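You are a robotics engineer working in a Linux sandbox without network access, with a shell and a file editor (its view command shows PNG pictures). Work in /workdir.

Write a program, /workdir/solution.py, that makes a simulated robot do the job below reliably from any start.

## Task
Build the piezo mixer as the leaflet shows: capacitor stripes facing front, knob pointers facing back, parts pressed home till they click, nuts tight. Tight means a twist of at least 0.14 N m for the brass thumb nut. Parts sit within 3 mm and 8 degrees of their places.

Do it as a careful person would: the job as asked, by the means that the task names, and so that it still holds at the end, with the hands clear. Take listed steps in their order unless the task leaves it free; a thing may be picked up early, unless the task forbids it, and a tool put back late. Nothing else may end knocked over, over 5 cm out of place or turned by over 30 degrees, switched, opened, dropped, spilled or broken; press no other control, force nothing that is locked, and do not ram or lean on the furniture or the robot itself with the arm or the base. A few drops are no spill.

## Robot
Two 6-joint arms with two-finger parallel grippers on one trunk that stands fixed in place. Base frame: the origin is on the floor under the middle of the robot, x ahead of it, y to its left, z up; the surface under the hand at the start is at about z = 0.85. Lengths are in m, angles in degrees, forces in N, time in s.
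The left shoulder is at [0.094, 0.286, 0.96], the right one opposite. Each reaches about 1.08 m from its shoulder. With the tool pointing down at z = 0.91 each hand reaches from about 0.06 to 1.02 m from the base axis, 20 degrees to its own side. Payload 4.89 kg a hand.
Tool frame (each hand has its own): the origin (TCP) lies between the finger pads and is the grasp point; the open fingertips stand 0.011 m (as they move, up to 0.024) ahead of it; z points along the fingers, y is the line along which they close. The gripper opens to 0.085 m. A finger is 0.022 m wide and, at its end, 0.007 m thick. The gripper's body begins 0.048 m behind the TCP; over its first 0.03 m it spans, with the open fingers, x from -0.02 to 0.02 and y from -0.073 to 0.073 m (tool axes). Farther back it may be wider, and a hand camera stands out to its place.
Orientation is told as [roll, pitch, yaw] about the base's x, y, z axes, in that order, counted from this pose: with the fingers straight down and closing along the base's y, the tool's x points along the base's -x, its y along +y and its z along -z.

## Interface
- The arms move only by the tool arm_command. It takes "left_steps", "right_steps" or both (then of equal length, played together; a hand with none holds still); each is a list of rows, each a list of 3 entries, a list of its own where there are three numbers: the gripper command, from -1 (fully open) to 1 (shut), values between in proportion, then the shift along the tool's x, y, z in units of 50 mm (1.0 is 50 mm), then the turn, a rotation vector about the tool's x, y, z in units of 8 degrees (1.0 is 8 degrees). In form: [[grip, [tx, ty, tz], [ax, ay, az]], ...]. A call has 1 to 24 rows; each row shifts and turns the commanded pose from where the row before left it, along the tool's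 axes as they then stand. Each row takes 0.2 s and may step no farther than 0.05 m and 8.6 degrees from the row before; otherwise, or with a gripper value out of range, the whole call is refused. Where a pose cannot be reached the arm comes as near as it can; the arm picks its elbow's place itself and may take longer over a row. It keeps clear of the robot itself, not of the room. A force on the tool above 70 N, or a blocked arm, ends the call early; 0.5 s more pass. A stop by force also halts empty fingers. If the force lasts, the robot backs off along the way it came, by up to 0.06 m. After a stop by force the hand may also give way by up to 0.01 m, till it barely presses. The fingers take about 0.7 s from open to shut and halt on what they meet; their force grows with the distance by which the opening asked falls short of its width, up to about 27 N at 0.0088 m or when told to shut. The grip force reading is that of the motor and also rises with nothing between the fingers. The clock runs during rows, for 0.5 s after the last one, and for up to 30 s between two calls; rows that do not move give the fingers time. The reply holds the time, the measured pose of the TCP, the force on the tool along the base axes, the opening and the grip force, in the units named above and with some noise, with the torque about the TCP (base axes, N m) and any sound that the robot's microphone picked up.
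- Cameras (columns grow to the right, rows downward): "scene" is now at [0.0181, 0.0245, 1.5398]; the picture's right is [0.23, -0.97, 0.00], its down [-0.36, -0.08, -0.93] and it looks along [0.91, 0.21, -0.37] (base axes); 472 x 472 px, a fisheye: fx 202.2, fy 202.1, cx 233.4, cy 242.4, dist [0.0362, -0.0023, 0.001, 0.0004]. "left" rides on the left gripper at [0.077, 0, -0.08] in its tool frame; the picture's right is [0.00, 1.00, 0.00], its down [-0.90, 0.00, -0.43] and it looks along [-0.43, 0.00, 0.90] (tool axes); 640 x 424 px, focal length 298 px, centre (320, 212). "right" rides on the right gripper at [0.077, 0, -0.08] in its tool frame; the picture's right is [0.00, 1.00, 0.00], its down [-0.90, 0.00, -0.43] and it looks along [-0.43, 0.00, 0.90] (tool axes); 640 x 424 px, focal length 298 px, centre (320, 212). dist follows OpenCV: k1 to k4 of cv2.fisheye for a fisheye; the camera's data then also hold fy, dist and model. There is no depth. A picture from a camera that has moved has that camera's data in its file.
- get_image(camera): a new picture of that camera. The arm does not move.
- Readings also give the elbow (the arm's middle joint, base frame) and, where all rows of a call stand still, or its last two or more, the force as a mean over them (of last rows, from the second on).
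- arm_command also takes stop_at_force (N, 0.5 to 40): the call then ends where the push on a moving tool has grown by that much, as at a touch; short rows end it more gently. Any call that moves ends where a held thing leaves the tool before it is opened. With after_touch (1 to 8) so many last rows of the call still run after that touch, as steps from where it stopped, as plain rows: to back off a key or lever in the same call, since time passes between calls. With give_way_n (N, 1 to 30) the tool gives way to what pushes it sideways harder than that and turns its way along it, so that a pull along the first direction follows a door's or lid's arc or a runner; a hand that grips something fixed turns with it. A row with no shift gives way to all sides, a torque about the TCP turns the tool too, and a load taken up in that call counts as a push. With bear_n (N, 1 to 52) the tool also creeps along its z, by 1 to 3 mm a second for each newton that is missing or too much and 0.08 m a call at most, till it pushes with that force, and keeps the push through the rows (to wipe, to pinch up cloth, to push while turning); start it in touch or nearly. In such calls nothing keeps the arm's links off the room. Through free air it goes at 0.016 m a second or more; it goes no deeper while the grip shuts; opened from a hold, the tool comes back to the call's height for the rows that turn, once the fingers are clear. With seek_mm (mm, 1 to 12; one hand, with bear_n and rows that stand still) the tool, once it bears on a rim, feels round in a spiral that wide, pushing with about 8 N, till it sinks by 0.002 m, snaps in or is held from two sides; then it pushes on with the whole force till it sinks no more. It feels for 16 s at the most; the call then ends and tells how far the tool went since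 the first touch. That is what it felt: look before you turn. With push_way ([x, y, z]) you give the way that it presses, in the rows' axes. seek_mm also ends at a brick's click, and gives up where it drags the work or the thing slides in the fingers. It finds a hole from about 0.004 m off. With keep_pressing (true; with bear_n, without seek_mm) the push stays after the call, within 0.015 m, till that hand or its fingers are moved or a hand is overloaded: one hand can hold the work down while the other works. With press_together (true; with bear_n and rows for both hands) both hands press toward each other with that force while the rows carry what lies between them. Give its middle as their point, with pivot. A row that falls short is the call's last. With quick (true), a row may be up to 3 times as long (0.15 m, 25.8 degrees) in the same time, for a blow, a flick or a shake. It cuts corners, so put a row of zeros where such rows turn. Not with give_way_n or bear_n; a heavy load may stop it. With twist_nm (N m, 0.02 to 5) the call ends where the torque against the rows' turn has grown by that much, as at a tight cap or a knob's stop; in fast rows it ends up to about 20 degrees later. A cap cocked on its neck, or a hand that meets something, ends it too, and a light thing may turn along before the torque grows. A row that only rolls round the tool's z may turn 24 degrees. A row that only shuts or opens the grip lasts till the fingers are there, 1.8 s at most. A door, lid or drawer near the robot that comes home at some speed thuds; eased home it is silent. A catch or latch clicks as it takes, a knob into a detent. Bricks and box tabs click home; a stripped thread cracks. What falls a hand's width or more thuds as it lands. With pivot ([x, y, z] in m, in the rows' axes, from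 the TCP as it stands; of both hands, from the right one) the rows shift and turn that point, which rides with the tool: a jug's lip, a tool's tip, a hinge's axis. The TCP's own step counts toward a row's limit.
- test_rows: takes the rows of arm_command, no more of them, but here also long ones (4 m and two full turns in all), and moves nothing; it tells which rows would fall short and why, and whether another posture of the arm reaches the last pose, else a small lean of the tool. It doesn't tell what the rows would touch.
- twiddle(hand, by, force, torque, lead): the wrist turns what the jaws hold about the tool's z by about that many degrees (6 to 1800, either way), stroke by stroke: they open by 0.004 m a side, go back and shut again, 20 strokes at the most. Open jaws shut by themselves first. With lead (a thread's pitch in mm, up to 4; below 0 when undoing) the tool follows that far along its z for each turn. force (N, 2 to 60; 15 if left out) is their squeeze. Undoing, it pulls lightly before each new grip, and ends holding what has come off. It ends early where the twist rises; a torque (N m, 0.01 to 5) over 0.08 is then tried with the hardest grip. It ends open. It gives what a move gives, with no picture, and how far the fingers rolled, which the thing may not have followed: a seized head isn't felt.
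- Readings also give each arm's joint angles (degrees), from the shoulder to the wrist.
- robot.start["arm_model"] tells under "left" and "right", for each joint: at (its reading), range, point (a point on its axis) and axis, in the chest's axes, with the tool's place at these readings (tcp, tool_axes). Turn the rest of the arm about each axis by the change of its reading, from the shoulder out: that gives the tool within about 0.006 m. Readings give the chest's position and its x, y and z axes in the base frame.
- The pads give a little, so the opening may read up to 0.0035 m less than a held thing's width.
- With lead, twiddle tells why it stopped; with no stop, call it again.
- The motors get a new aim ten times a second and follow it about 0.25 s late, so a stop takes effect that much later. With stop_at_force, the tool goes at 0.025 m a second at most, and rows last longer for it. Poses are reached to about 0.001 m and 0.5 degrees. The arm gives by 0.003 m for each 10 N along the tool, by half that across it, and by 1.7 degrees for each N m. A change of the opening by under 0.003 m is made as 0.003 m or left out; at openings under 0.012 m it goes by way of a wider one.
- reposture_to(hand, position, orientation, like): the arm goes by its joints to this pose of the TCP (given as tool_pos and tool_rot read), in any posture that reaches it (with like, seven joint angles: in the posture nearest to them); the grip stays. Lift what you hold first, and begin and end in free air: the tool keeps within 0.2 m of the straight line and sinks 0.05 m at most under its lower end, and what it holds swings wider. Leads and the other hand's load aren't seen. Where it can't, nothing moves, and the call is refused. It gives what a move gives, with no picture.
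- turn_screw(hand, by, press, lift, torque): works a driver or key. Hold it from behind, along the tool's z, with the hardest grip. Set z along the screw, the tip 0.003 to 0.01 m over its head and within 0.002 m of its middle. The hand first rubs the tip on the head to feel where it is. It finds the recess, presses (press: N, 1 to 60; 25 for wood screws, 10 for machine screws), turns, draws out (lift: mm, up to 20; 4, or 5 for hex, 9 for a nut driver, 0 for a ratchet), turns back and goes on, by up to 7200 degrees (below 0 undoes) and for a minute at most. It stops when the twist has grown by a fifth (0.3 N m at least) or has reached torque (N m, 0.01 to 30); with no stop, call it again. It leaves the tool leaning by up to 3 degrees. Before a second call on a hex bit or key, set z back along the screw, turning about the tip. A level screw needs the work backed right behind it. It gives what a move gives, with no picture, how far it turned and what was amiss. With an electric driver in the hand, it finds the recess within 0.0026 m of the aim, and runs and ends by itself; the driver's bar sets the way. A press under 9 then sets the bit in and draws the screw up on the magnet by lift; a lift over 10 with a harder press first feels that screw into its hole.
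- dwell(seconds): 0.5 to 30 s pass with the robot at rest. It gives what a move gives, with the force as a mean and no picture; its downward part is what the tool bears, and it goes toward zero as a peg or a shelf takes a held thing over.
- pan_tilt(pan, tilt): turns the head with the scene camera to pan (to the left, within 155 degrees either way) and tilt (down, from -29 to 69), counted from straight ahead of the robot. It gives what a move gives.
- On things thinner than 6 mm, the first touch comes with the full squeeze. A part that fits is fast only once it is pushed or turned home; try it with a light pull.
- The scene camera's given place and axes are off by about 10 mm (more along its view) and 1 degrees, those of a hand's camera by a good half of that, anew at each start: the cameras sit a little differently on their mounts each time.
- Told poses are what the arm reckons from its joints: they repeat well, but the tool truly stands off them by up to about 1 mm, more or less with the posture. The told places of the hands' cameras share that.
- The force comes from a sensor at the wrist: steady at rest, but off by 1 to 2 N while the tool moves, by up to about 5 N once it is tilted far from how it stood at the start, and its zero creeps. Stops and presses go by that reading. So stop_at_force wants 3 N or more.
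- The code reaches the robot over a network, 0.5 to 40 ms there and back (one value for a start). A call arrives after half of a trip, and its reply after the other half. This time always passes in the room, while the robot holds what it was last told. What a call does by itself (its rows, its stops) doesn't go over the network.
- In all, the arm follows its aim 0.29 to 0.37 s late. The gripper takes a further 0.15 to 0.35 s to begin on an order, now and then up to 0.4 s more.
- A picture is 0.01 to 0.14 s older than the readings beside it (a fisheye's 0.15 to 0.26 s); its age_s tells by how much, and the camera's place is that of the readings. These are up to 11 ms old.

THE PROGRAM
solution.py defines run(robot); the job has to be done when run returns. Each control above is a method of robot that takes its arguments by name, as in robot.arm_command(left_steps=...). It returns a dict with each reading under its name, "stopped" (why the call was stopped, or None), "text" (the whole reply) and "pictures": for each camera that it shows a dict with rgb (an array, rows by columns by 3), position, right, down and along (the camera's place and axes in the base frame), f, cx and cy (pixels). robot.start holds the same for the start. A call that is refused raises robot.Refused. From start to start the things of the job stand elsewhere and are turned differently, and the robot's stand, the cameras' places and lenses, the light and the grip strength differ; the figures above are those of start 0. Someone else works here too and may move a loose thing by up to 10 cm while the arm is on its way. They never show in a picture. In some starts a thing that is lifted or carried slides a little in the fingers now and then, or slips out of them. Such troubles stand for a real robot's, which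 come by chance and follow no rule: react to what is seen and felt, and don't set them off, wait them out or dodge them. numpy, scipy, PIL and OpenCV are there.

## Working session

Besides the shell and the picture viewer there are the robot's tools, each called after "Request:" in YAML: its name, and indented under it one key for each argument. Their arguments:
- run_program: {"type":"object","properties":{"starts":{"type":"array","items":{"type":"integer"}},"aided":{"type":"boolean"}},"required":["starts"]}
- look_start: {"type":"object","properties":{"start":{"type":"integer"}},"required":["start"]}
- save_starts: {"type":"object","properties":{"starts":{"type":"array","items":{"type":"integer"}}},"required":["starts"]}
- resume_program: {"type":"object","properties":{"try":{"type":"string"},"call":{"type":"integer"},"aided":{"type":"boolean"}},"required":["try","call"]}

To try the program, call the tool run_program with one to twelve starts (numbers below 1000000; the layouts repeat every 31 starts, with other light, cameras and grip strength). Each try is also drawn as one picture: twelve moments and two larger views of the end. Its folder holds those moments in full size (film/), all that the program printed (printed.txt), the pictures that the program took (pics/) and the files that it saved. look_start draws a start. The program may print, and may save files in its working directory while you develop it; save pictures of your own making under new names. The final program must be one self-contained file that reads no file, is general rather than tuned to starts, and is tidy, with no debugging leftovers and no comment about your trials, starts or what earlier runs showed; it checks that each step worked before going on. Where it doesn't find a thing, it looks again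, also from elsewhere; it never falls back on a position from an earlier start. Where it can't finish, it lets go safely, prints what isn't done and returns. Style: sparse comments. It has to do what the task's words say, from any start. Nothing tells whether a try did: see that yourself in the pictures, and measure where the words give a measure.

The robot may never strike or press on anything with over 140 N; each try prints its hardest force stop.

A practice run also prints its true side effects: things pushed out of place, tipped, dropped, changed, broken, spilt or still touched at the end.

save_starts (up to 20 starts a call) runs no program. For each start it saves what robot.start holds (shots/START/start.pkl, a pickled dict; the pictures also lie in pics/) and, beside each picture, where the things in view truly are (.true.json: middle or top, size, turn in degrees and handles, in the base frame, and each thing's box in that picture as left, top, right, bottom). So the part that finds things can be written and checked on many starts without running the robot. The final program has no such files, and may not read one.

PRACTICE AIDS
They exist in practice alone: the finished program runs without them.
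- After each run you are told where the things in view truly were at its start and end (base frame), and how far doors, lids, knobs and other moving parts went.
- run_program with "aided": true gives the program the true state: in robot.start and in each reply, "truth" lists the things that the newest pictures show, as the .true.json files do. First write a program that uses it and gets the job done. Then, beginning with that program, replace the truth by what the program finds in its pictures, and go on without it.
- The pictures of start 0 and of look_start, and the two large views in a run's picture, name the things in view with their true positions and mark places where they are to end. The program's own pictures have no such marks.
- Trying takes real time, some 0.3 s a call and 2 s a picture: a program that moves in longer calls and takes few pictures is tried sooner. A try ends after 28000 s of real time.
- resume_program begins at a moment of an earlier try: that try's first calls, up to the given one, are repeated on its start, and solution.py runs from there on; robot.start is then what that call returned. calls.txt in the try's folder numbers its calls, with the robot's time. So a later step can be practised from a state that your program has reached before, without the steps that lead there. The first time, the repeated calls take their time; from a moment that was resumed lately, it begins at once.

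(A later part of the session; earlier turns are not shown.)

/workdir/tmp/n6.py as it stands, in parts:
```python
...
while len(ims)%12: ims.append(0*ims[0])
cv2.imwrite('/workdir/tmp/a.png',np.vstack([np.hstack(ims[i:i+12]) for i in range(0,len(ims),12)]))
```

Request:
run_program:
  starts: [100,101,102,103,104,105,106,107,108,109]

```text
start 100: the program ran to its end; ended at 1692 s after 905 calls; force stops 0; side effects: none; picture: runs/023_start100/film.png
truly, at the start (base frame, m): mixer chassis middle [0.641, 0.165, 0.887], turned 69.0 degrees; mixer panel middle [0.893, 0.162, 0.872], turned -91.0 degrees; block battery middle [0.638, 0.432, 0.859], turned -23.0 degrees; purple capacitor middle [0.741, 0.459, 0.873], turned -94.0 degrees; purple capacitor middle [0.734, 0.363, 0.873], turned -95.0 degrees; orange output module middle [0.919, 0.351, 0.862], turned -11.0 degrees; red channel card middle [0.895, 0.518, 0.856], turned 7.0 degrees; yellow channel card middle [0.768, 0.456, 0.871], turned 173.0 degrees; brass thumb nut middle [0.686, -0.021, 0.855], turned -92.0 degrees; brass thumb nut middle [0.6, -0.042, 0.855], turned -109.0 degrees; brass thumb nut middle [0.746, -0.013, 0.855], turned -98.0 degrees; brass thumb nut middle [0.649, -0.074, 0.855], turned -70.0 degrees; red level knob middle [0.732, -0.074, 0.858], turned 151.0 degrees; yellow level knob middle [0.778, -0.051, 0.858], turned -171.0 degrees; green level knob middle [0.786, 0.013, 0.858], turned -63.0 degrees; blue level knob middle [0.667, -0.14, 0.858], turned -39.0 degrees
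truly, at the end (base frame, m): mixer chassis middle [0.639, 0.167, 0.887], turned 69.0 degrees; mixer panel middle [0.639, 0.168, 0.92], turned 69.0 degrees; block battery middle [0.569, 0.127, 0.877], turned 70.0 degrees; brass thumb nut middle [0.623, 0.298, 0.917], turned 98.0 degrees; brass thumb nut middle [0.54, 0.079, 0.917], turned 35.0 degrees; brass thumb nut middle [0.739, 0.254, 0.917], turned 71.0 degrees; brass thumb nut middle [0.656, 0.035, 0.917], turned 41.0 degrees; red level knob middle [0.654, 0.076, 0.921], turned 71.0 degrees; yellow level knob middle [0.667, 0.109, 0.921], turned 70.0 degrees; green level knob middle [0.679, 0.143, 0.921], turned 69.0 degrees; blue level knob middle [0.692, 0.177, 0.921], turned 68.0 degrees; large black knob middle [0.699, 0.223, 0.921], turned 71.0 degrees; sponge middle [0.7, -0.43, 0.866]
truly, parts that move: middle left small parts cabinet drawer slides from 0 (shut) to 125 (open) mm: 0 at the start, 0 to 0 on the way, 0 at the end; bottom left small parts cabinet drawer slides from 0 (shut) to 125 (open) mm: 0 at the start, 0 to 0 on the way, 0 at the end

start 101: the program ran to its end; ended at 1327 s after 719 calls; force stops 0; side effects: none; picture: runs/023_start101/film.png
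truly, at the start (base frame, m): mixer chassis middle [0.72, 0.275, 0.887], turned -90.0 degrees; mixer panel middle [0.898, 0.275, 0.872], turned -90.0 degrees; block battery middle [0.858, 0.452, 0.859], turned -92.0 degrees; purple capacitor middle [0.719, 0.568, 0.873], turned -90.0 degrees; purple capacitor middle [0.719, 0.472, 0.873], turned -90.0 degrees; orange output module middle [0.851, 0.638, 0.862], turned -32.0 degrees; red channel card middle [0.583, 0.61, 0.856], turned 10.0 degrees; yellow channel card middle [0.543, 0.515, 0.856], turned -15.0 degrees; green channel card middle [0.568, 0.4, 0.856], turned -164.0 degrees; blue channel card middle [0.576, 0.288, 0.856], turned 62.0 degrees; brass thumb nut middle [0.638, 0.09, 0.855], turned -77.0 degrees; brass thumb nut middle [0.654, 0.048, 0.855], turned 125.0 degrees; brass thumb nut middle [0.77, 0.084, 0.855], turned -107.0 degrees; brass thumb nut middle [0.624, -0.005, 0.855], turned -77.0 degrees; red level knob middle [0.774, 0.019, 0.858], turned -30.0 degrees; yellow level knob middle [0.873, 0.092, 0.858], turned -176.0 degrees
truly, at the end (base frame, m): mixer chassis middle [0.718, 0.275, 0.887], turned -91.0 degrees; mixer panel middle [0.718, 0.276, 0.92], turned -91.0 degrees; brass thumb nut middle [0.654, 0.159, 0.917], turned 93.0 degrees; brass thumb nut middle [0.778, 0.157, 0.917], turned 134.0 degrees; yellow level knob middle [0.672, 0.32, 0.921], turned -91.0 degrees; green level knob middle [0.672, 0.284, 0.921], turned -93.0 degrees; blue level knob middle [0.671, 0.248, 0.921], turned -93.0 degrees; large black knob middle [0.68, 0.202, 0.921], turned -93.0 degrees; sponge middle [0.7, -0.33, 0.866]; battery tester middle [0.71, -0.47, 0.861], turned -90.0 degrees
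truly, parts that move: middle left small parts cabinet drawer slides from 0 (shut) to 125 (open) mm: 0 at the start, 0 to 0 on the way, 0 at the end; bottom left small parts cabinet drawer slides from 0 (shut) to 125 (open) mm: 0 at the start, 0 to 0 on the way, 0 at the end; top left small parts cabinet drawer slides from 0 (shut) to 125 (open) mm: 0 at the start, 0 to 0 on the way, 0 at the end; bottom middle small parts cabinet drawer slides from 0 (shut) to 125 (open) mm: 0 at the start, 0 to 0 on the way, 0 at the end; middle middle small parts cabinet drawer slides from 0 (shut) to 125 (open) mm: 0 at the start, 0 to 0 on the way, 0 at the end

start 102: the program ran to its end; ended at 1414 s after 731 calls; force stops 0; side effects: none; picture: runs/023_start102/film.png
truly, at the start (base frame, m): mixer chassis middle [0.712, 0.166, 0.887], turned -91.0 degrees; mixer panel middle [0.898, 0.175, 0.872], turned -90.0 degrees; block battery middle [0.619, 0.431, 0.859], turned -127.0 degrees; purple capacitor middle [0.709, 0.451, 0.873], turned -87.0 degrees; purple capacitor middle [0.714, 0.355, 0.873], turned -87.0 degrees; orange output module middle [0.625, 0.369, 0.862], turned -82.0 degrees; red channel card middle [0.755, 0.545, 0.856], turned 8.0 degrees; yellow channel card middle [0.742, 0.437, 0.868], turned 3.0 degrees; green channel card middle [0.875, 0.456, 0.856], turned 88.0 degrees; blue channel card middle [0.872, 0.546, 0.856], turned -99.0 degrees; brass thumb nut middle [0.637, -0.004, 0.855], turned 20.0 degrees; brass thumb nut middle [0.571, -0.076, 0.855], turned -102.0 degrees; brass thumb nut middle [0.732, -0.009, 0.855], turned -81.0 degrees; brass thumb nut middle [0.596, 0.068, 0.855], turned -85.0 degrees; red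 level knob middle [0.693, -0.051, 0.858], turned -32.0 degrees; yellow level knob middle [0.875, -0.065, 0.858], turned -161.0 degrees
truly, at the end (base frame, m): mixer chassis middle [0.712, 0.167, 0.887], turned -92.0 degrees; mixer panel middle [0.712, 0.166, 0.92], turned -92.0 degrees; brass thumb nut middle [0.646, 0.052, 0.917], turned -144.0 degrees; brass thumb nut middle [0.77, 0.048, 0.917], turned 136.0 degrees; red level knob middle [0.668, 0.248, 0.921], turned -92.0 degrees; yellow level knob middle [0.667, 0.213, 0.921], turned -91.0 degrees; green level knob middle [0.666, 0.177, 0.921], turned -89.0 degrees; blue level knob middle [0.665, 0.141, 0.921], turned -93.0 degrees; sponge middle [0.7, -0.43, 0.866]; sprung tester contact middle [0.69, -0.545, 0.868], slid to -0.0 (shut 0.0, open 0.003)
truly, parts that move: middle left small parts cabinet drawer slides from 0 (shut) to 125 (open) mm: 0 at the start, 0 to 0 on the way, 0 at the end; bottom left small parts cabinet drawer slides from 0 (shut) to 125 (open) mm: 0 at the start, 0 to 0 on the way, 0 at the end; top left small parts cabinet drawer slides from 0 (shut) to 125 (open) mm: 0 at the start, 0 to 0 on the way, 0 at the end; bottom middle small parts cabinet drawer slides from 0 (shut) to 125 (open) mm: 0 at the start, 0 to 0 on the way, 0 at the end; middle middle small parts cabinet drawer slides from 0 (shut) to 125 (open) mm: 0 at the start, 0 to 0 on the way, 0 at the end; top middle small parts cabinet drawer slides from 0 (shut) to 125 (open) mm: 0 at the start, 0 to 0 on the way, 0 at the end; sprung tester contact slides from 0 (shut) to 3 (open) mm: -0 at the start, -0 to -0 on the way, -0 at the end

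start 103: the program ran to its end; ended at 1364 s after 727 calls; force stops 0; side effects: none; picture: runs/023_start103/film.png
truly, at the start (base frame, m): mixer chassis middle [0.703, 0.183, 0.887], turned -130.0 degrees; mixer panel middle [0.945, 0.153, 0.872], turned -92.0 degrees; block battery middle [0.996, 0.341, 0.859], turned -69.0 degrees; purple capacitor middle [0.776, 0.476, 0.873], turned -90.0 degrees; purple capacitor middle [0.775, 0.38, 0.873], turned -90.0 degrees; orange output module middle [0.7, 0.382, 0.862], turned 136.0 degrees; green channel card middle [0.602, 0.381, 0.856], turned -96.0 degrees; blue channel card middle [0.963, 0.449, 0.856], turned 145.0 degrees; brass thumb nut middle [0.683, -0.039, 0.855], turned -121.0 degrees; brass thumb nut middle [0.736, -0.049, 0.855], turned -118.0 degrees; brass thumb nut middle [0.736, -0.004, 0.855], turned -17.0 degrees; brass thumb nut middle [0.803, -0.035, 0.855], turned -76.0 degrees; red level knob middle [0.882, -0.071, 0.858], turned -56.0 degrees; yellow level knob middle [0.899, -0.014, 0.858], turned -161.0 degrees; green level knob middle [0.791, 0.006, 0.858], turned -108.0 degrees; blue level knob middle [0.777, -0.103, 0.858], turned 96.0 degrees
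truly, at the end (base frame, m): mixer chassis middle [0.701, 0.182, 0.887], turned -129.0 degrees; mixer panel middle [0.702, 0.182, 0.92], turned -129.0 degrees; brass thumb nut middle [0.675, 0.052, 0.917], turned 82.0 degrees; brass thumb nut middle [0.728, 0.312, 0.917], turned 72.0 degrees; brass thumb nut middle [0.823, 0.233, 0.917], turned 166.0 degrees; brass thumb nut middle [0.579, 0.131, 0.917], turned 49.0 degrees; red level knob middle [0.716, 0.273, 0.921], turned -129.0 degrees; yellow level knob middle [0.694, 0.245, 0.921], turned -128.0 degrees; green level knob middle [0.671, 0.218, 0.921], turned -127.0 degrees
truly, parts that move: middle middle small parts cabinet drawer slides from 0 (shut) to 125 (open) mm: 0 at the start, 0 to 0 on the way, 0 at the end; bottom middle small parts cabinet drawer slides from 0 (shut) to 125 (open) mm: 0 at the start, 0 to 0 on the way, 0 at the end; top middle small parts cabinet drawer slides from 0 (shut) to 125 (open) mm: 0 at the start, 0 to 0 on the way, 0 at the end; bottom left small parts cabinet drawer slides from 0 (shut) to 125 (open) mm: 0 at the start, 0 to 0 on the way, 0 at the end

start 104: the program ran to its end; ended at 1234 s after 642 calls; force stops 0; side effects: none; picture: runs/023_start104/film.png
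truly, at the start (base frame, m): mixer chassis middle [0.43, 0.169, 0.887], turned -17.0 degrees; mixer panel middle [0.737, 0.146, 0.872], turned -91.0 degrees; block battery middle [0.754, 0.359, 0.859], turned -154.0 degrees; purple capacitor middle [0.567, 0.49, 0.873], turned -82.0 degrees; purple capacitor middle [0.581, 0.395, 0.873], turned -82.0 degrees; orange output module middle [0.613, 0.437, 0.868], turned -175.0 degrees; red channel card middle [0.5, 0.421, 0.856], turned 96.0 degrees; yellow channel card middle [0.787, 0.432, 0.856], turned 150.0 degrees; green channel card middle [0.659, 0.302, 0.856], turned -102.0 degrees; blue channel card middle [0.743, 0.518, 0.856], turned -72.0 degrees; brass thumb nut middle [0.43, 0.003, 0.855], turned -72.0 degrees; brass thumb nut middle [0.511, 0.003, 0.855], turned -80.0 degrees; brass thumb nut middle [0.532, -0.044, 0.855], turned -116.0 degrees; brass thumb nut middle [0.546, -0.093, 0.855], turned -112.0 degrees; red level knob middle [0.614, -0.019, 0.858], turned -54.0 degrees; yellow level knob middle [0.618, 0.024, 0.858], turned -163.0 degrees
truly, at the end (base frame, m): mixer chassis middle [0.429, 0.169, 0.887], turned -17.0 degrees; mixer panel middle [0.429, 0.168, 0.92], turned -17.0 degrees; brass thumb nut middle [0.523, 0.076, 0.917], turned 67.0 degrees; brass thumb nut middle [0.559, 0.194, 0.917], turned 161.0 degrees; brass thumb nut middle [0.299, 0.144, 0.917], turned 20.0 degrees; red level knob middle [0.339, 0.148, 0.921], turned -19.0 degrees; yellow level knob middle [0.373, 0.138, 0.921], turned -15.0 degrees; green level knob middle [0.408, 0.127, 0.921], turned -17.0 degrees; blue level knob middle [0.442, 0.117, 0.921], turned -19.0 degrees; large black knob middle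 [0.489, 0.113, 0.921], turned -16.0 degrees; sponge middle [0.55, -0.43, 0.866]; battery tester middle [0.56, -0.57, 0.861], turned -90.0 degrees; white battery cell middle [0.665, -0.358, 0.859], turned 0.0 degrees; purple battery cell middle [0.665, -0.328, 0.859], turned 0.0 degrees; blue parts tray middle [0.665, -0.34, 0.861], turned -90.0 degrees; green battery cell middle [0.665, -0.298, 0.859], turned 0.0 degrees
truly, parts that move: middle left small parts cabinet drawer slides from 0 (shut) to 125 (open) mm: 0 at the start, 0 to 0 on the way, 0 at the end; bottom left small parts cabinet drawer slides from 0 (shut) to 125 (open) mm: 0 at the start, 0 to 0 on the way, 0 at the end; top left small parts cabinet drawer slides from 0 (shut) to 125 (open) mm: 0 at the start, 0 to 0 on the way, 0 at the end

start 105: the program ran to its end; ended at 1288 s after 661 calls; force stops 0; side effects: none; picture: runs/023_start105/film.png
truly, at the start (base frame, m): mixer chassis middle [0.77, 0.175, 0.887], turned -90.0 degrees; mixer panel middle [0.944, 0.194, 0.872], turned -90.0 degrees; block battery middle [0.888, 0.559, 0.859], turned -152.0 degrees; purple capacitor middle [0.793, 0.485, 0.873], turned -89.0 degrees; purple capacitor middle [0.795, 0.389, 0.873], turned -89.0 degrees; orange output module middle [0.974, 0.457, 0.862], turned -139.0 degrees; red channel card middle [0.999, 0.396, 0.856], turned 92.0 degrees; yellow channel card middle [0.784, 0.354, 0.861], turned -93.0 degrees; green channel card middle [0.633, 0.374, 0.856], turned -93.0 degrees; blue channel card middle [0.61, 0.158, 0.856], turned -91.0 degrees; brass thumb nut middle [0.701, -0.045, 0.855], turned -56.0 degrees; brass thumb nut middle [0.675, -0.103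, 0.855], turned -94.0 degrees; brass thumb nut middle [0.744, -0.051, 0.855], turned -66.0 degrees; brass thumb nut middle [0.676, 0.01, 0.855], turned -15.0 degrees; red level knob middle [0.805, 0.004, 0.858], turned -79.0 degrees; yellow level knob middle [0.93, -0.009, 0.858], turned -136.0 degrees
truly, at the end (base frame, m): mixer chassis middle [0.768, 0.174, 0.887], turned -90.0 degrees; mixer panel middle [0.768, 0.175, 0.92], turned -89.0 degrees; brass thumb nut middle [0.705, 0.291, 0.917], turned 92.0 degrees; brass thumb nut middle [0.829, 0.292, 0.917], turned -144.0 degrees; red level knob middle [0.721, 0.254, 0.921], turned -88.0 degrees; yellow level knob middle [0.721, 0.218, 0.921], turned -89.0 degrees
truly, parts that move: middle left small parts cabinet drawer slides from 0 (shut) to 125 (open) mm: 0 at the start, 0 to 0 on the way, 0 at the end; top left small parts cabinet drawer slides from 0 (shut) to 125 (open) mm: 0 at the start, 0 to 0 on the way, 0 at the end; bottom left small parts cabinet drawer slides from 0 (shut) to 125 (open) mm: 0 at the start, 0 to 0 on the way, 0 at the end; middle middle small parts cabinet drawer slides from 0 (shut) to 125 (open) mm: 0 at the start, 0 to 0 on the way, 0 at the end; bottom middle small parts cabinet drawer slides from 0 (shut) to 125 (open) mm: 0 at the start, 0 to 0 on the way, 0 at the end

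start 106: the program ran to its end; ended at 1261 s after 632 calls; force stops 0; side effects: none; picture: runs/023_start106/film.png
truly, at the start (base frame, m): mixer chassis middle [0.639, 0.181, 0.887], turned 8.0 degrees; mixer panel middle [0.894, 0.208, 0.872], turned -92.0 degrees; block battery middle [0.561, 0.586, 0.859], turned -171.0 degrees; purple capacitor middle [0.74, 0.529, 0.873], turned -77.0 degrees; purple capacitor middle [0.762, 0.435, 0.873], turned -77.0 degrees; orange output module middle [0.947, 0.441, 0.862], turned 42.0 degrees; red channel card middle [0.915, 0.53, 0.856], turned 88.0 degrees; yellow channel card middle [0.92, 0.384, 0.856], turned 85.0 degrees; green channel card middle [0.777, 0.336, 0.856], turned 99.0 degrees; blue channel card middle [0.66, 0.388, 0.856], turned 83.0 degrees; brass thumb nut middle [0.623, 0.056, 0.855], turned -118.0 degrees; brass thumb nut middle [0.573, 0.004, 0.855], turned -68.0 degrees; brass thumb nut middle [0.618, 0.001, 0.855], turned 12.0 degrees; brass thumb nut middle [0.756, -0.032, 0.855], turned -61.0 degrees; red level knob middle [0.693, -0.046, 0.858], turned 59.0 degrees; yellow level knob middle [0.807, -0.007, 0.858], turned -171.0 degrees
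truly, at the end (base frame, m): mixer chassis middle [0.639, 0.181, 0.887], turned 8.0 degrees; mixer panel middle [0.639, 0.181, 0.92], turned 8.0 degrees; brass thumb nut middle [0.515, 0.227, 0.917], turned 83.0 degrees; brass thumb nut middle [0.531, 0.104, 0.917], turned 58.0 degrees; red level knob middle [0.566, 0.125, 0.921], turned 10.0 degrees; yellow level knob middle [0.602, 0.129, 0.921], turned 9.0 degrees; green level knob middle [0.637, 0.134, 0.921], turned 8.0 degrees; sponge middle [0.7, -0.38, 0.866]; sprung tester contact middle [0.69, -0.495, 0.868], slid to -0.0 (shut 0.0, open 0.003); battery tester middle [0.71, -0.52, 0.861], turned -90.0 degrees
truly, parts that move: middle left small parts cabinet drawer slides from 0 (shut) to 125 (open) mm: 0 at the start, 0 to 0 on the way, 0 at the end; bottom left small parts cabinet drawer slides from 0 (shut) to 125 (open) mm: 0 at the start, 0 to 0 on the way, 0 at the end; top left small parts cabinet drawer slides from 0 (shut) to 125 (open) mm: 0 at the start, 0 to 0 on the way, 0 at the end; middle middle small parts cabinet drawer slides from 0 (shut) to 125 (open) mm: 0 at the start, 0 to 0 on the way, 0 at the end; bottom middle small parts cabinet drawer slides from 0 (shut) to 125 (open) mm: 0 at the start, 0 to 0 on the way, 0 at the end; sprung tester contact slides from 0 (shut) to 3 (open) mm: -0 at the start, -0 to -0 on the way, -0 at the end

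start 107: the program ran to its end; ended at 1069 s after 620 calls; force stops 0; side effects: none; picture: runs/023_start107/film.png
truly, at the start (base frame, m): mixer chassis middle [0.77, 0.175, 0.887], turned -90.0 degrees; mixer panel middle [0.94, 0.161, 0.872], turned -91.0 degrees; block battery middle [0.918, 0.343, 0.859], turned -11.0 degrees; purple capacitor middle [0.769, 0.468, 0.873], turned -90.0 degrees; purple capacitor middle [0.767, 0.317, 0.861], turned -86.0 degrees; orange output module middle [0.662, 0.515, 0.862], turned 108.0 degrees; red channel card middle [0.725, 0.402, 0.856], turned -1.0 degrees; yellow channel card middle [0.643, 0.242, 0.856], turned 73.0 degrees; green channel card middle [0.673, 0.353, 0.856], turned 24.0 degrees; blue channel card middle [1.026, 0.455, 0.856], turned -19.0 degrees; brass thumb nut middle [0.685, 0.003, 0.855], turned -81.0 degrees; brass thumb nut middle [0.662, -0.046, 0.855], turned 173.0 degrees; brass thumb nut middle [0.781, -0.002, 0.855], turned -83.0 degrees; brass thumb nut middle [0.726, -0.064, 0.855], turned -108.0 degrees; red level knob middle [0.846, -0.119, 0.858], turned -54.0 degrees; green level knob middle [0.83, -0.07, 0.858], turned -102.0 degrees
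truly, at the end (base frame, m): mixer chassis middle [0.77, 0.175, 0.887], turned -90.0 degrees; mixer panel middle [0.94, 0.161, 0.872], turned -91.0 degrees; block battery middle [0.822, 0.237, 0.877], turned -90.0 degrees; purple capacitor middle [0.822, 0.125, 0.885], turned -90.0 degrees; purple capacitor middle [0.822, 0.167, 0.885], turned -90.0 degrees; orange output module middle [0.782, 0.093, 0.881], turned 0.0 degrees; red channel card middle [0.77, 0.255, 0.888], turned -89.0 degrees; yellow channel card middle [0.77, 0.219, 0.888], turned -90.0 degrees; green channel card middle [0.767, 0.173, 0.892], turned -85.0 degrees; blue channel card middle [1.026, 0.455, 0.856], turned -19.0 degrees; brass thumb nut middle [0.685, 0.003, 0.855], turned -81.0 degrees; brass thumb nut middle [0.662, -0.046, 0.855], turned 173.0 degrees; brass thumb nut middle [0.781, -0.002, 0.855], turned -83.0 degrees; brass thumb nut middle [0.726, -0.064, 0.855], turned -108.0 degrees; yellow level knob middle [0.901, -0.02, 0.858], turned -180.0 degrees; green level knob middle [0.83, -0.07, 0.858], turned -102.0 degrees
Stopped: the green card didn't get into its seat. Not done: green card, blue card, panel, nut, nut, nut, nut, red knob, yellow knob, green knob, blue knob, black knob

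start 108: the program ran to its end; ended at 1375 s after 685 calls; force stops 0; side effects: none; picture: runs/023_start108/film.png
truly, at the start (base frame, m): mixer chassis middle [0.657, 0.166, 0.887], turned -81.0 degrees; mixer panel middle [0.858, 0.182, 0.872], turned -92.0 degrees; block battery middle [0.885, 0.376, 0.859], turned 122.0 degrees; purple capacitor middle [0.719, 0.468, 0.873], turned -90.0 degrees; purple capacitor middle [0.719, 0.372, 0.873], turned -90.0 degrees; orange output module middle [0.501, 0.249, 0.862], turned -60.0 degrees; red channel card middle [0.633, 0.376, 0.856], turned -132.0 degrees; yellow channel card middle [0.86, 0.514, 0.856], turned -88.0 degrees; green channel card middle [0.617, 0.519, 0.856], turned 164.0 degrees; blue channel card middle [0.584, 0.452, 0.856], turned -117.0 degrees; brass thumb nut middle [0.687, -0.008, 0.855], turned -100.0 degrees; brass thumb nut middle [0.557, -0.015, 0.855], turned -55.0 degrees; brass thumb nut middle [0.733, -0.01, 0.855], turned -92.0 degrees; brass thumb nut middle [0.67, -0.101, 0.855], turned -68.0 degrees; red level knob middle [0.826, -0.1, 0.858], turned -28.0 degrees; yellow level knob middle [0.901, -0.019, 0.858], turned 127.0 degrees
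truly, at the end (base frame, m): mixer chassis middle [0.656, 0.165, 0.887], turned -82.0 degrees; mixer panel middle [0.656, 0.165, 0.92], turned -82.0 degrees; orange output module middle [0.679, 0.086, 0.881], turned -82.0 degrees; brass thumb nut middle [0.701, 0.29, 0.917], turned 109.0 degrees; brass thumb nut middle [0.578, 0.272, 0.917], turned 92.0 degrees; brass thumb nut middle [0.734, 0.058, 0.917], turned 61.0 degrees; red level knob middle [0.599, 0.238, 0.921], turned -81.0 degrees; yellow level knob middle [0.604, 0.202, 0.921], turned -83.0 degrees; green level knob middle [0.609, 0.167, 0.921], turned -83.0 degrees; blue level knob middle [0.614, 0.131, 0.921], turned -83.0 degrees; sponge middle [0.7, -0.43, 0.866]; sprung tester contact middle [0.69, -0.545, 0.868], slid to -0.0 (shut 0.0, open 0.003)
truly, parts that move: bottom left small parts cabinet drawer slides from 0 (shut) to 125 (open) mm: 0 at the start, 0 to 0 on the way, 0 at the end; middle left small parts cabinet drawer slides from 0 (shut) to 125 (open) mm: 0 at the start, 0 to 0 on the way, 0 at the end; top left small parts cabinet drawer slides from 0 (shut) to 125 (open) mm: 0 at the start, 0 to 0 on the way, 0 at the end; sprung tester contact slides from 0 (shut) to 3 (open) mm: -0 at the start, -0 to -0 on the way, -0 at the end

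start 109: the program ran to its end; ended at 1457 s after 814 calls; force stops 0; side effects: none; picture: runs/023_start109/film.png
truly, at the start (base frame, m): mixer chassis middle [0.665, 0.221, 0.887], turned 85.0 degrees; mixer panel middle [0.898, 0.225, 0.872], turned -90.0 degrees; block battery middle [0.879, 0.574, 0.859], turned 112.0 degrees; purple capacitor middle [0.719, 0.518, 0.873], turned -90.0 degrees; purple capacitor middle [0.719, 0.422, 0.873], turned -90.0 degrees; orange output module middle [0.669, 0.553, 0.862], turned -17.0 degrees; red channel card middle [0.875, 0.471, 0.856], turned 9.0 degrees; yellow channel card middle [0.858, 0.403, 0.856], turned 108.0 degrees; green channel card middle [0.949, 0.421, 0.856], turned 134.0 degrees; blue channel card middle [0.654, 0.444, 0.856], turned 133.0 degrees; brass thumb nut middle [0.64, 0.047, 0.855], turned -100.0 degrees; brass thumb nut middle [0.658, -0.029, 0.855], turned -101.0 degrees; brass thumb nut middle [0.788, 0.096, 0.855], turned -105.0 degrees; brass thumb nut middle [0.754, 0.028, 0.855], turned -76.0 degrees; red level knob middle [0.709, -0.021, 0.858], turned -56.0 degrees; yellow level knob middle [0.803, -0.011, 0.858], turned -152.0 degrees
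truly, at the end (base frame, m): mixer chassis middle [0.663, 0.222, 0.887], turned 84.0 degrees; mixer panel middle [0.663, 0.222, 0.92], turned 84.0 degrees; block battery middle [0.606, 0.165, 0.877], turned 85.0 degrees; brass thumb nut middle [0.613, 0.344, 0.917], turned 129.0 degrees; brass thumb nut middle [0.736, 0.332, 0.917], turned 113.0 degrees; brass thumb nut middle [0.59, 0.111, 0.917], turned 76.0 degrees; brass thumb nut middle [0.714, 0.099, 0.917], turned 100.0 degrees; red level knob middle [0.701, 0.138, 0.921], turned 84.0 degrees; yellow level knob middle [0.705, 0.173, 0.921], turned 87.0 degrees; green level knob middle [0.708, 0.209, 0.921], turned 84.0 degrees; blue level knob middle [0.712, 0.245, 0.921], turned 85.0 degrees; large black knob middle [0.706, 0.292, 0.921], turned 83.0 degrees; sponge middle [0.7, -0.38, 0.866]; battery tester middle [0.71, -0.52, 0.861], turned -90.0 degrees
truly, parts that move: middle left small parts cabinet drawer slides from 0 (shut) to 125 (open) mm: 0 at the start, 0 to 0 on the way, 0 at the end; bottom left small parts cabinet drawer slides from 0 (shut) to 125 (open) mm: 0 at the start, 0 to 0 on the way, 0 at the end
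```

```bash
cd /workdir && cp solution.py tmp/final_023.py; ls runs/023_start107; cat runs/023_start107/printed.txt | tail -5; wc -l runs/023_start107/calls.txt; sed -n 1,3p runs/023_start107/calls.txt | cut -c1-300; ls runs/023_start107/pics | grep png | tr '\n' ' '
```

```text
calls.txt
film
film.png
pics
printed.txt
solution.py
Stopped: the green card didn't get into its seat. Not done: green card, blue card, panel, nut, nut, nut, nut, red knob, yellow knob, green knob, blue knob, black knob
620 runs/023_start107/calls.txt
1 7.2 s arm_command
2 7.2 s get_image
3 10.3 s arm_command
000_left.png 000_right.png 000_scene.png 003_right.png 005_right.png 008_right.png 011_left.png 014_left.png 016_left.png 019_left.png 021_left.png 026_left.png 030_left.png 032_left.png 044_left.png 046_left.png 050_left.png 054_left.png 056_left.png 070_left.png 073_left.png 076_left.png 082_right.png 084_right.png 089_right.png 092_right.png 095_left.png 098_left.png 105_left.png 114_left.png 116_left.png 120_left.png 125_right.png 127_right.png 131_right.png 136_right.png 138_left.png 141_left.png 148_left.png 153_left.png 155_left.png 166_left.png 168_left.png 171_left.png 175_left.png 178_left.png 180_left.png 189_left.png 194_left.png 196_left.png 205_left.png 210_left.png 212_left.png 221_left.png 228_left.png 230_left.png 233_left.png 235_left.png 237_left.png 249_left.png 251_left.png 254_left.png 257_right.png 259_right.png 264_right.png 267_right.png 269_left.png 272_left.png 278_left.png 283_left.png 285_left.png 294_left.png 296_left.png 298_left.png 302_left.png 305_left.png 308_left.png 317_left.png 320_left.png 322_left.png 326_left.png 329_left.png 335_left.png 339_right.png 341_right.png 345_right.png 348_right.png 350_left.png 353_left.png 359_left.png 364_left.png 366_left.png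 375_left.png 379_right.png 381_right.png 385_right.png 389_right.png 391_left.png 394_left.png 400_left.png 405_left.png 407_left.png 416_left.png 418_left.png 420_left.png 424_left.png 430_left.png 432_left.png 434_left.png 438_left.png 441_left.png 443_right.png 446_right.png 452_right.png 457_right.png 463_left.png 465_left.png 467_left.png 469_left.png 471_left.png 473_left.png 476_left.png 478_left.png 481_left.png 483_left.png 485_left.png 487_left.png 490_left.png 492_left.png 494_left.png 496_left.png 498_left.png 500_left.png 502_left.png 504_left.png 507_left.png 509_left.png 511_left.png 513_left.png 515_left.png 517_left.png 519_left.png 521_left.png 523_left.png 525_left.png 527_left.png 529_left.png 532_left.png 534_left.png 536_left.png 539_left.png 541_left.png 544_left.png 546_left.png 548_left.png 551_left.png 553_left.png 555_left.png 557_left.png 559_left.png 562_left.png 564_left.png 566_left.png 569_left.png 571_left.png 573_left.png 575_left.png 578_left.png 580_left.png 582_left.png 584_left.png 586_left.png 588_left.png 590_left.png 592_left.png 594_left.png 596_left.png 598_left.png 601_left.png 603_left.png 605_left.png 607_left.png 610_left.png 613_left.png 615_left.png 617_left.png 619_left.png 621_left.png 623_left.png 625_left.png 627_left.png 629_left.png 631_left.png 633_left.png 635_left.png 637_left.png 639_left.png 642_left.png 644_left.png 647_left.png 649_left.png 651_left.png 653_left.png 655_left.png 658_left.png 660_left.png 662_left.png 664_left.png 666_left.png 668_left.png 
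```

View /workdir/runs/023_start107/film.png

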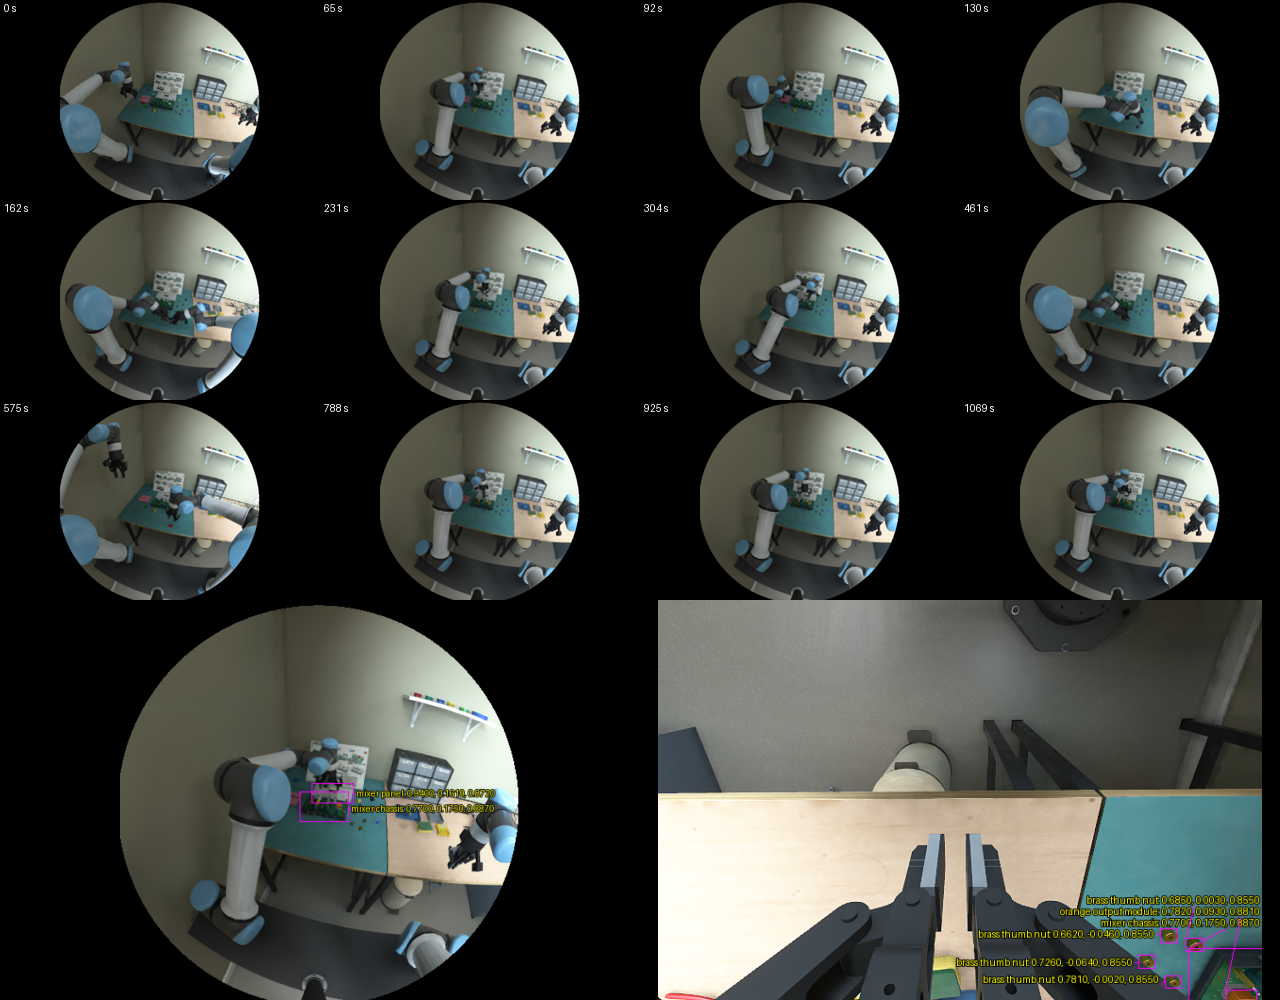

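```bash
cd /workdir && cat > mp.py <<'E'
"mp.py run cols width n[:x0,y0,x1,y1].. : montage straight from pics/ by file number"
import sys,glob,cv2,numpy as np
run,cols,W=sys.argv[1],int(sys.argv[2]),int(sys.argv[3]);ims=[]
for a in sys.argv[4:]:
    n,*c=a.split(':');f=[f for f in glob.glob(f'/workdir/runs/{run}/pics/{int(n):03d}_*.png') if 'scene' not in f][0];im=cv2.imread(f)
    if c: x0,y0,x1,y1=(170,110,470,370) if c[0]=='c' else map(int,c[0].split(','));im=im[y0:y1,x0:x1]
    im=cv2.resize(im,None,fx=W/im.shape[1],fy=W/im.shape[1],interpolation=cv2.INTER_CUBIC if W>im.shape[1] else cv2.INTER_AREA);cv2.putText(im,n+f[-9:-4],(3,14),0,.5,(0,255,255));ims.append(im)
h=max(i.shape[0] for i in ims);w=max(i.shape[1] for i in ims);ims=[np.pad(i,((0,h-i.shape[0]),(0,w-i.shape[1]),(0,0))) for i in ims];ims+=[ims[0]*0]*(-len(ims)%cols)
cv2.imwrite('/workdir/tmp/a.png',np.vstack([np.hstack(ims[i:i+cols]) for i in range(0,len(ims),cols)]))
E
python mp.py 023_start107 4 380 375 379 381 385 389 391 394 400 405 407 416 418 420 424 430 432 434 438 441 443
```

```text
(no output)
```

View /workdir/tmp/a.png

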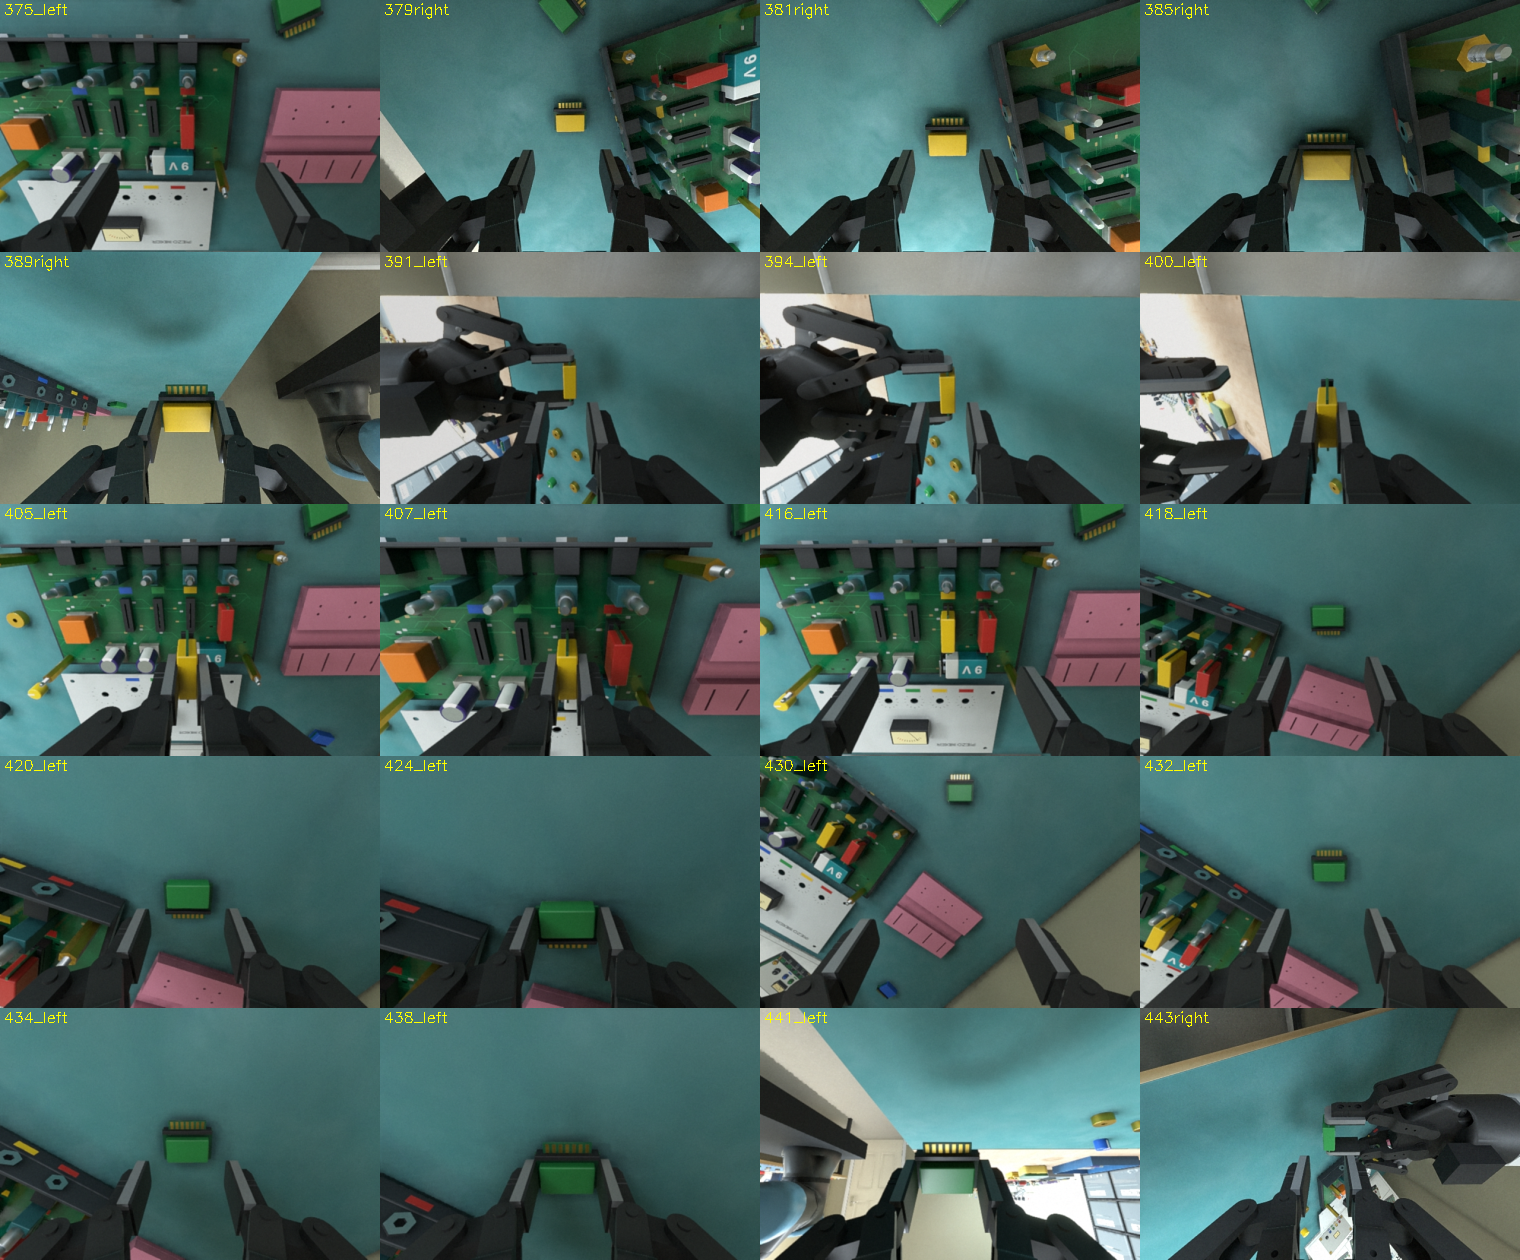

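```bash
cd /workdir && python mp.py 023_start107 4 380 446 452 457 463 465 467 469 471 473 476 478 481 483 485 487 490 && sed -n 395,450p runs/023_start107/calls.txt | awk '{printf "%s:%s%s ", $1,$2,substr($4,1,1)}'
```

```text
395:722.9a 396:727.5a 397:727.5g 398:730.5a 399:730.5g 400:731.4a 401:733.0a 402:733.0g 403:734.1a 404:735.8a 405:737.2a 406:738.4a 407:741.4a 408:741.4g 409:745.2a 410:746.2a 411:748.7a 412:748.7g 413:751.1a 414:752.5a 415:753.9a 416:759.4a 417:762.8a 418:762.8g 419:767.6a 420:767.6g 421:772.0a 422:772.0g 423:776.8a 424:776.8g 425:780.6a 426:780.6g 427:783.4a 428:783.5g 429:787.6a 430:787.6g 431:789.7a 432:789.7g 433:792.4a 434:795.0a 435:795.1g 436:797.5a 437:797.5g 438:799.4a 439:799.4g 440:801.3a 441:801.3g 442:803.9a 443:805.6a 444:805.6g 445:807.7a 446:807.7g 447:812.4a 448:812.5g 449:814.2a 450:814.2g 
```

View /workdir/tmp/a.png

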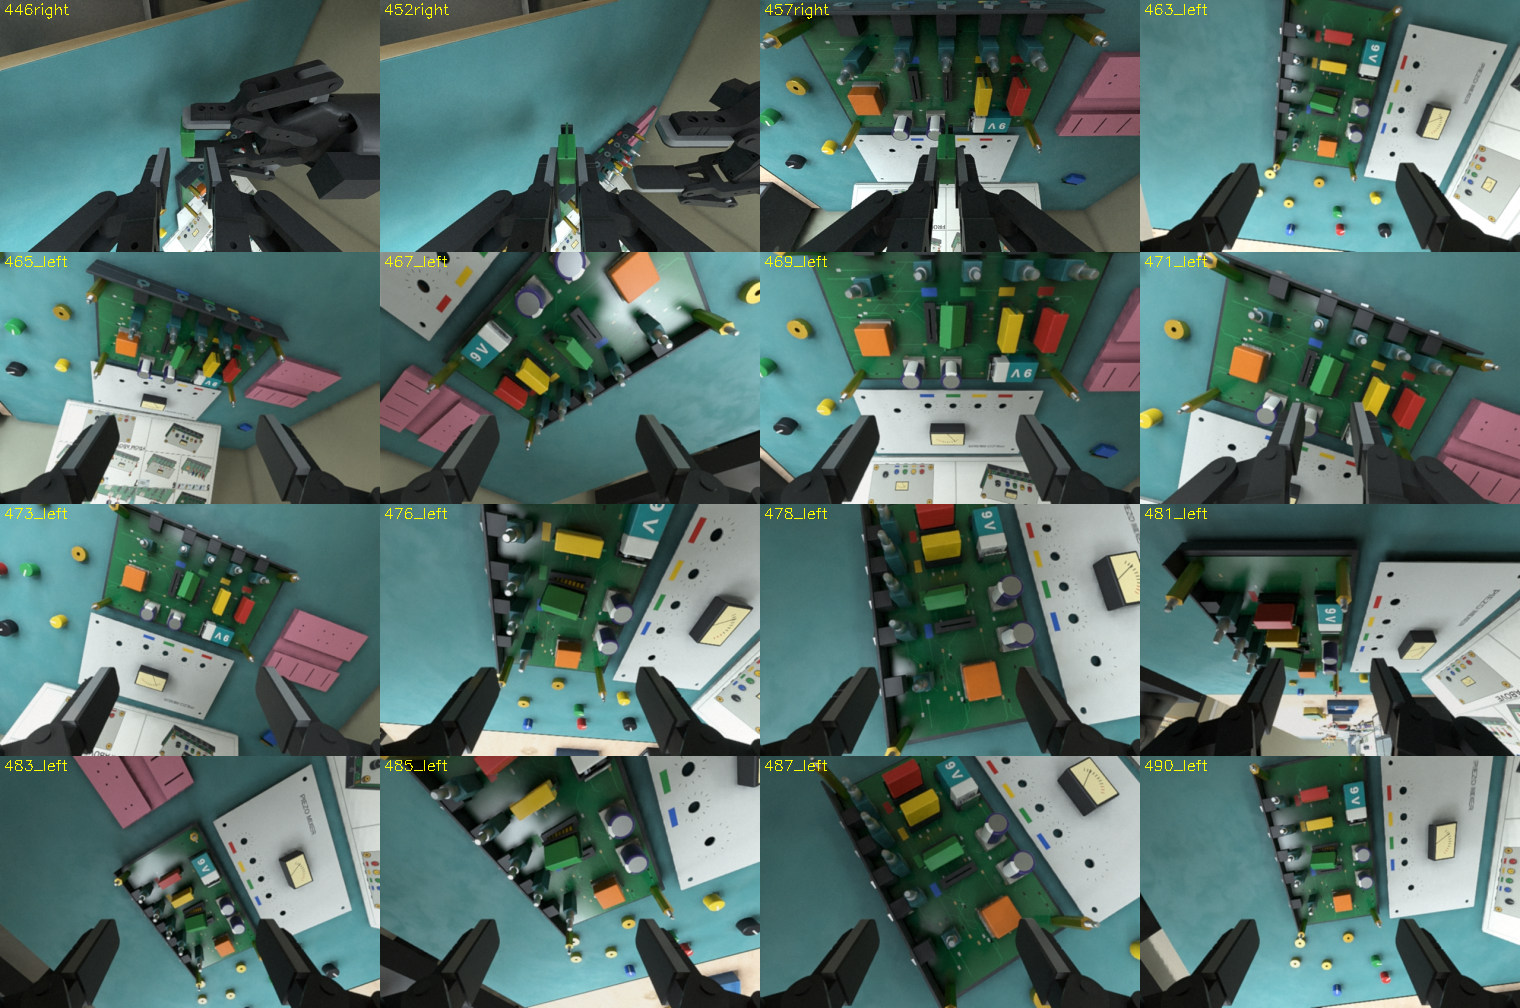

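```bash
cd /workdir && cat exp/logged.py; python mp.py 023_start107 4 380 463:250,110,390,230 467:250,110,390,230 469:250,70,390,190 471:250,130,390,250 476:240,100,380,220 478:240,100,380,220 481:180,170,320,290 485:240,100,380,220
```

```text
import pickle as _pk, time as _tm, traceback as _tb
_OUT = open("out.txt", "w")
_LOG, _STATES, _TRACKS = [], [], []


def dbg(*a):
    with np.printoptions(precision=1, suppress=True, linewidth=200):
        print(*(np.array(x) if isinstance(x, tuple) else x for x in a), file=_OUT, flush=True)


class Logged:
    def __init__(self, robot):
        self._r, self.start, self.Refused, self._n, self._p = robot, robot.start, robot.Refused, 0, 0
        self._limit = 1e9
        _LOG.append(("start", {}, robot.start))

    def __getattr__(self, name):
        def call(**k):
            t0 = _tm.time()
            _sabotage(self, k)
            r = getattr(self._r, name)(**k)
            r["real"] = _tm.time() - t0
            self._n += 1
            _LOG.append((name, k, r))
            opts = {a: (len(b) if a.endswith("steps") else b) for a, b in k.items() if a != "push_way"}
            if name == "get_image":
                dbg(f"#{self._n} pic", k["camera"], f"r{r['real']:.1f}")
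                return r
            if r["time"] > self._limit:
                raise RuntimeError("out of time")
            s = k.get("hand") or ("left" if "left_steps" in k else "right")
            extra = [l for l in r["text"].split("\n") if not l.startswith(("time", "left_", "right_", "chest", "head", "hardest", "stops so", "left joints", "right joints"))]
            if s + "_tool_pos" in r:
                dbg(f"#{self._n} t{r['time']} r{r['real']:.1f} {name if name != 'arm_command' else ''} {opts} p{r[s+'_tool_pos']} F{r[s+'_force']} w{r[s+'_gripper_width']*1000:.1f} g{r[s+'_gripper_force']}", *extra)
            return r
        return call


def logged(job):
    def run(robot):
        t = _tm.time(), _tm.process_time()
        try:
            job(Logged(robot))
        except Exception:
            dbg(_tb.format_exc()); print(_tb.format_exc()[-200:])
        _pk.dump(_LOG, open("log.pkl", "wb"))
        _pk.dump(_TRACKS, open("tracks.pkl", "wb"))
        with open("recs.pkl", "wb") as f:
            _Pickler(f).dump(_RECS)
        print("real", round(_tm.time() - t[0]), "cpu", round(_tm.process_time() - t[1]), "from", _tm.strftime("%X", _tm.gmtime(t[0])))
    return run


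def DIFF(A, B, axes=np.eye(3)):
    return np.r_[axes.T @ (B[:3, 3] - A[:3, 3]) / MM, axes.T @ rotvec(B[:3, :3] @ A[:3, :3].T)]


def ERR(thing, T=None):
    T = thing.pose if T is None else T
    truth = next((r["truth"] for _, _, r in _LOG[::-1] if r.get("truth")), [])
    shape = thing.form.shape
    middle = apply(T, (0, 0, 0.037) if thing.name == "chassis" else shape.middle)
    c = [t for t in truth if all(w in t["name"] for w in thing.name.split())]
    if not c:
        return "E-"
    t = min(c, key=lambda t: np.linalg.norm(t["centre"] - middle))
    _TRACKS.append((len(_LOG) - 1, thing.name, T, t))
    tilt = np.degrees(np.arccos(np.clip(T[2, 2], -1, 1)))
    v = -T[:3, 2] if t["tilt"] > 60 else T[:3, 0]
    period = 90 if thing.name == "module" else 180 if "card" in thing.name or t["tilt"] > 60 else 360
    yaw = (np.degrees(np.arctan2(v[1], v[0])) - t["yaw"] + period / 2) % period - period / 2
    return f"E{((middle - t['centre']) / MM).round(1)} tilt {tilt:.0f}/{t['tilt']} yaw {0 if thing.name == 'nut' else yaw:.1f}"


class _Pickler(_pk.Pickler):
    def persistent_id(self, o):
        if isinstance(o, (type, type(dbg))) and globals().get(o.__name__) is o:
            return o.__name__
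        if isinstance(o, Logged):
            return "robot"


def CHECKPOINT(job, done):
    things = [(t.name, t.pose, t.level) for t in job.bench.things]
    if done == 0:
        with open("job.pkl", "wb") as f:
            _Pickler(f).dump(job)
    _STATES.append((len(_LOG) - 1, things))
    _pk.dump(_STATES, open("states.pkl", "wb"))
    return f"cpu {_tm.process_time():.0f}"


_RECS = []


def _record(cls, name):
    inner = getattr(cls, name)

    def light(a, twin):
        if isinstance(a, View):
            return ("view", a.n, a.side, a.mount, a.tint, list(a.hands), a.tool)
        return [light(x, twin) for x in a] if isinstance(a, list) else twin.get(a, a) if isinstance(a, Thing) else a

    def outer(bench, *a):
        b = copy.copy(bench)
        twin = {t: copy.copy(t) for t in bench.things}
        b.things = list(twin.values())
        truth = next((r["truth"] for _, _, r in _LOG[::-1] if r.get("truth")), [])
        _RECS.append((len(_LOG) - 1, name, b, [light(x, twin) for x in a], truth))
        return inner(bench, *a)
    setattr(cls, name, outer)


for _name in ("track", "track_held", "find"):
    _record(Bench, _name)
_view, _job_fit, _job_init = Arm.view, Job.fit, Job.__init__


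def _numbered(arm, picture):
    view = _view(arm, picture)
    view.n, view.side = (0 if picture is arm.robot.start["pictures"].get(arm.side) else len(_LOG) - 1), arm.side
    return view


def _some_steps(job, robot):
    _job_init(job, robot)
    key = np.r_[robot.start["left_tool_pos"], robot.start["right_tool_pos"]]
    steps, drops = next((steps for at, steps in PLANS if np.abs(key - at).max() < 0.002), (range(18), [0]))
    job.steps = [job.steps[i] for i in steps]
    robot._job, robot._drops, robot._left = job, (drops * 18)[:len(steps)], 0
    robot._limit = 500 + 130 * len(job.steps) + 100 * sum(robot._drops)


def _fit(job, kind, seat):
    job.robot._left = job.robot._drops.pop(0)
    return _job_fit(job, kind, seat)


Job.fit = _fit
_CHAOS = np.random.default_rng()


def _sabotage(robot, k):
    for arm in robot._job.arms:
        rows = k.get(arm.side + "_steps")
        if robot._left and rows and arm.load and len(k) == 1 and len(rows) >= 5:
            robot._left -= 1
            n = int(_CHAOS.integers(len(rows) // 3, len(rows) - 1))
            grip = float(np.clip(1 - (arm.width + 0.012) / 0.0425, -1, 1))
            k[arm.side + "_steps"] = rows[:n] + [[grip, *r[1:]] for r in rows[n:n + 3]]
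            dbg("SABOTAGE", n, len(rows))
            robot._r.arm_command(**k)
            robot._r.dwell(seconds=0.5)
            k[arm.side + "_steps"] = [[1.0, [0, 0, 0], [0, 0, 0]]]


Arm.view, Job.__init__ = _numbered, _some_steps
```

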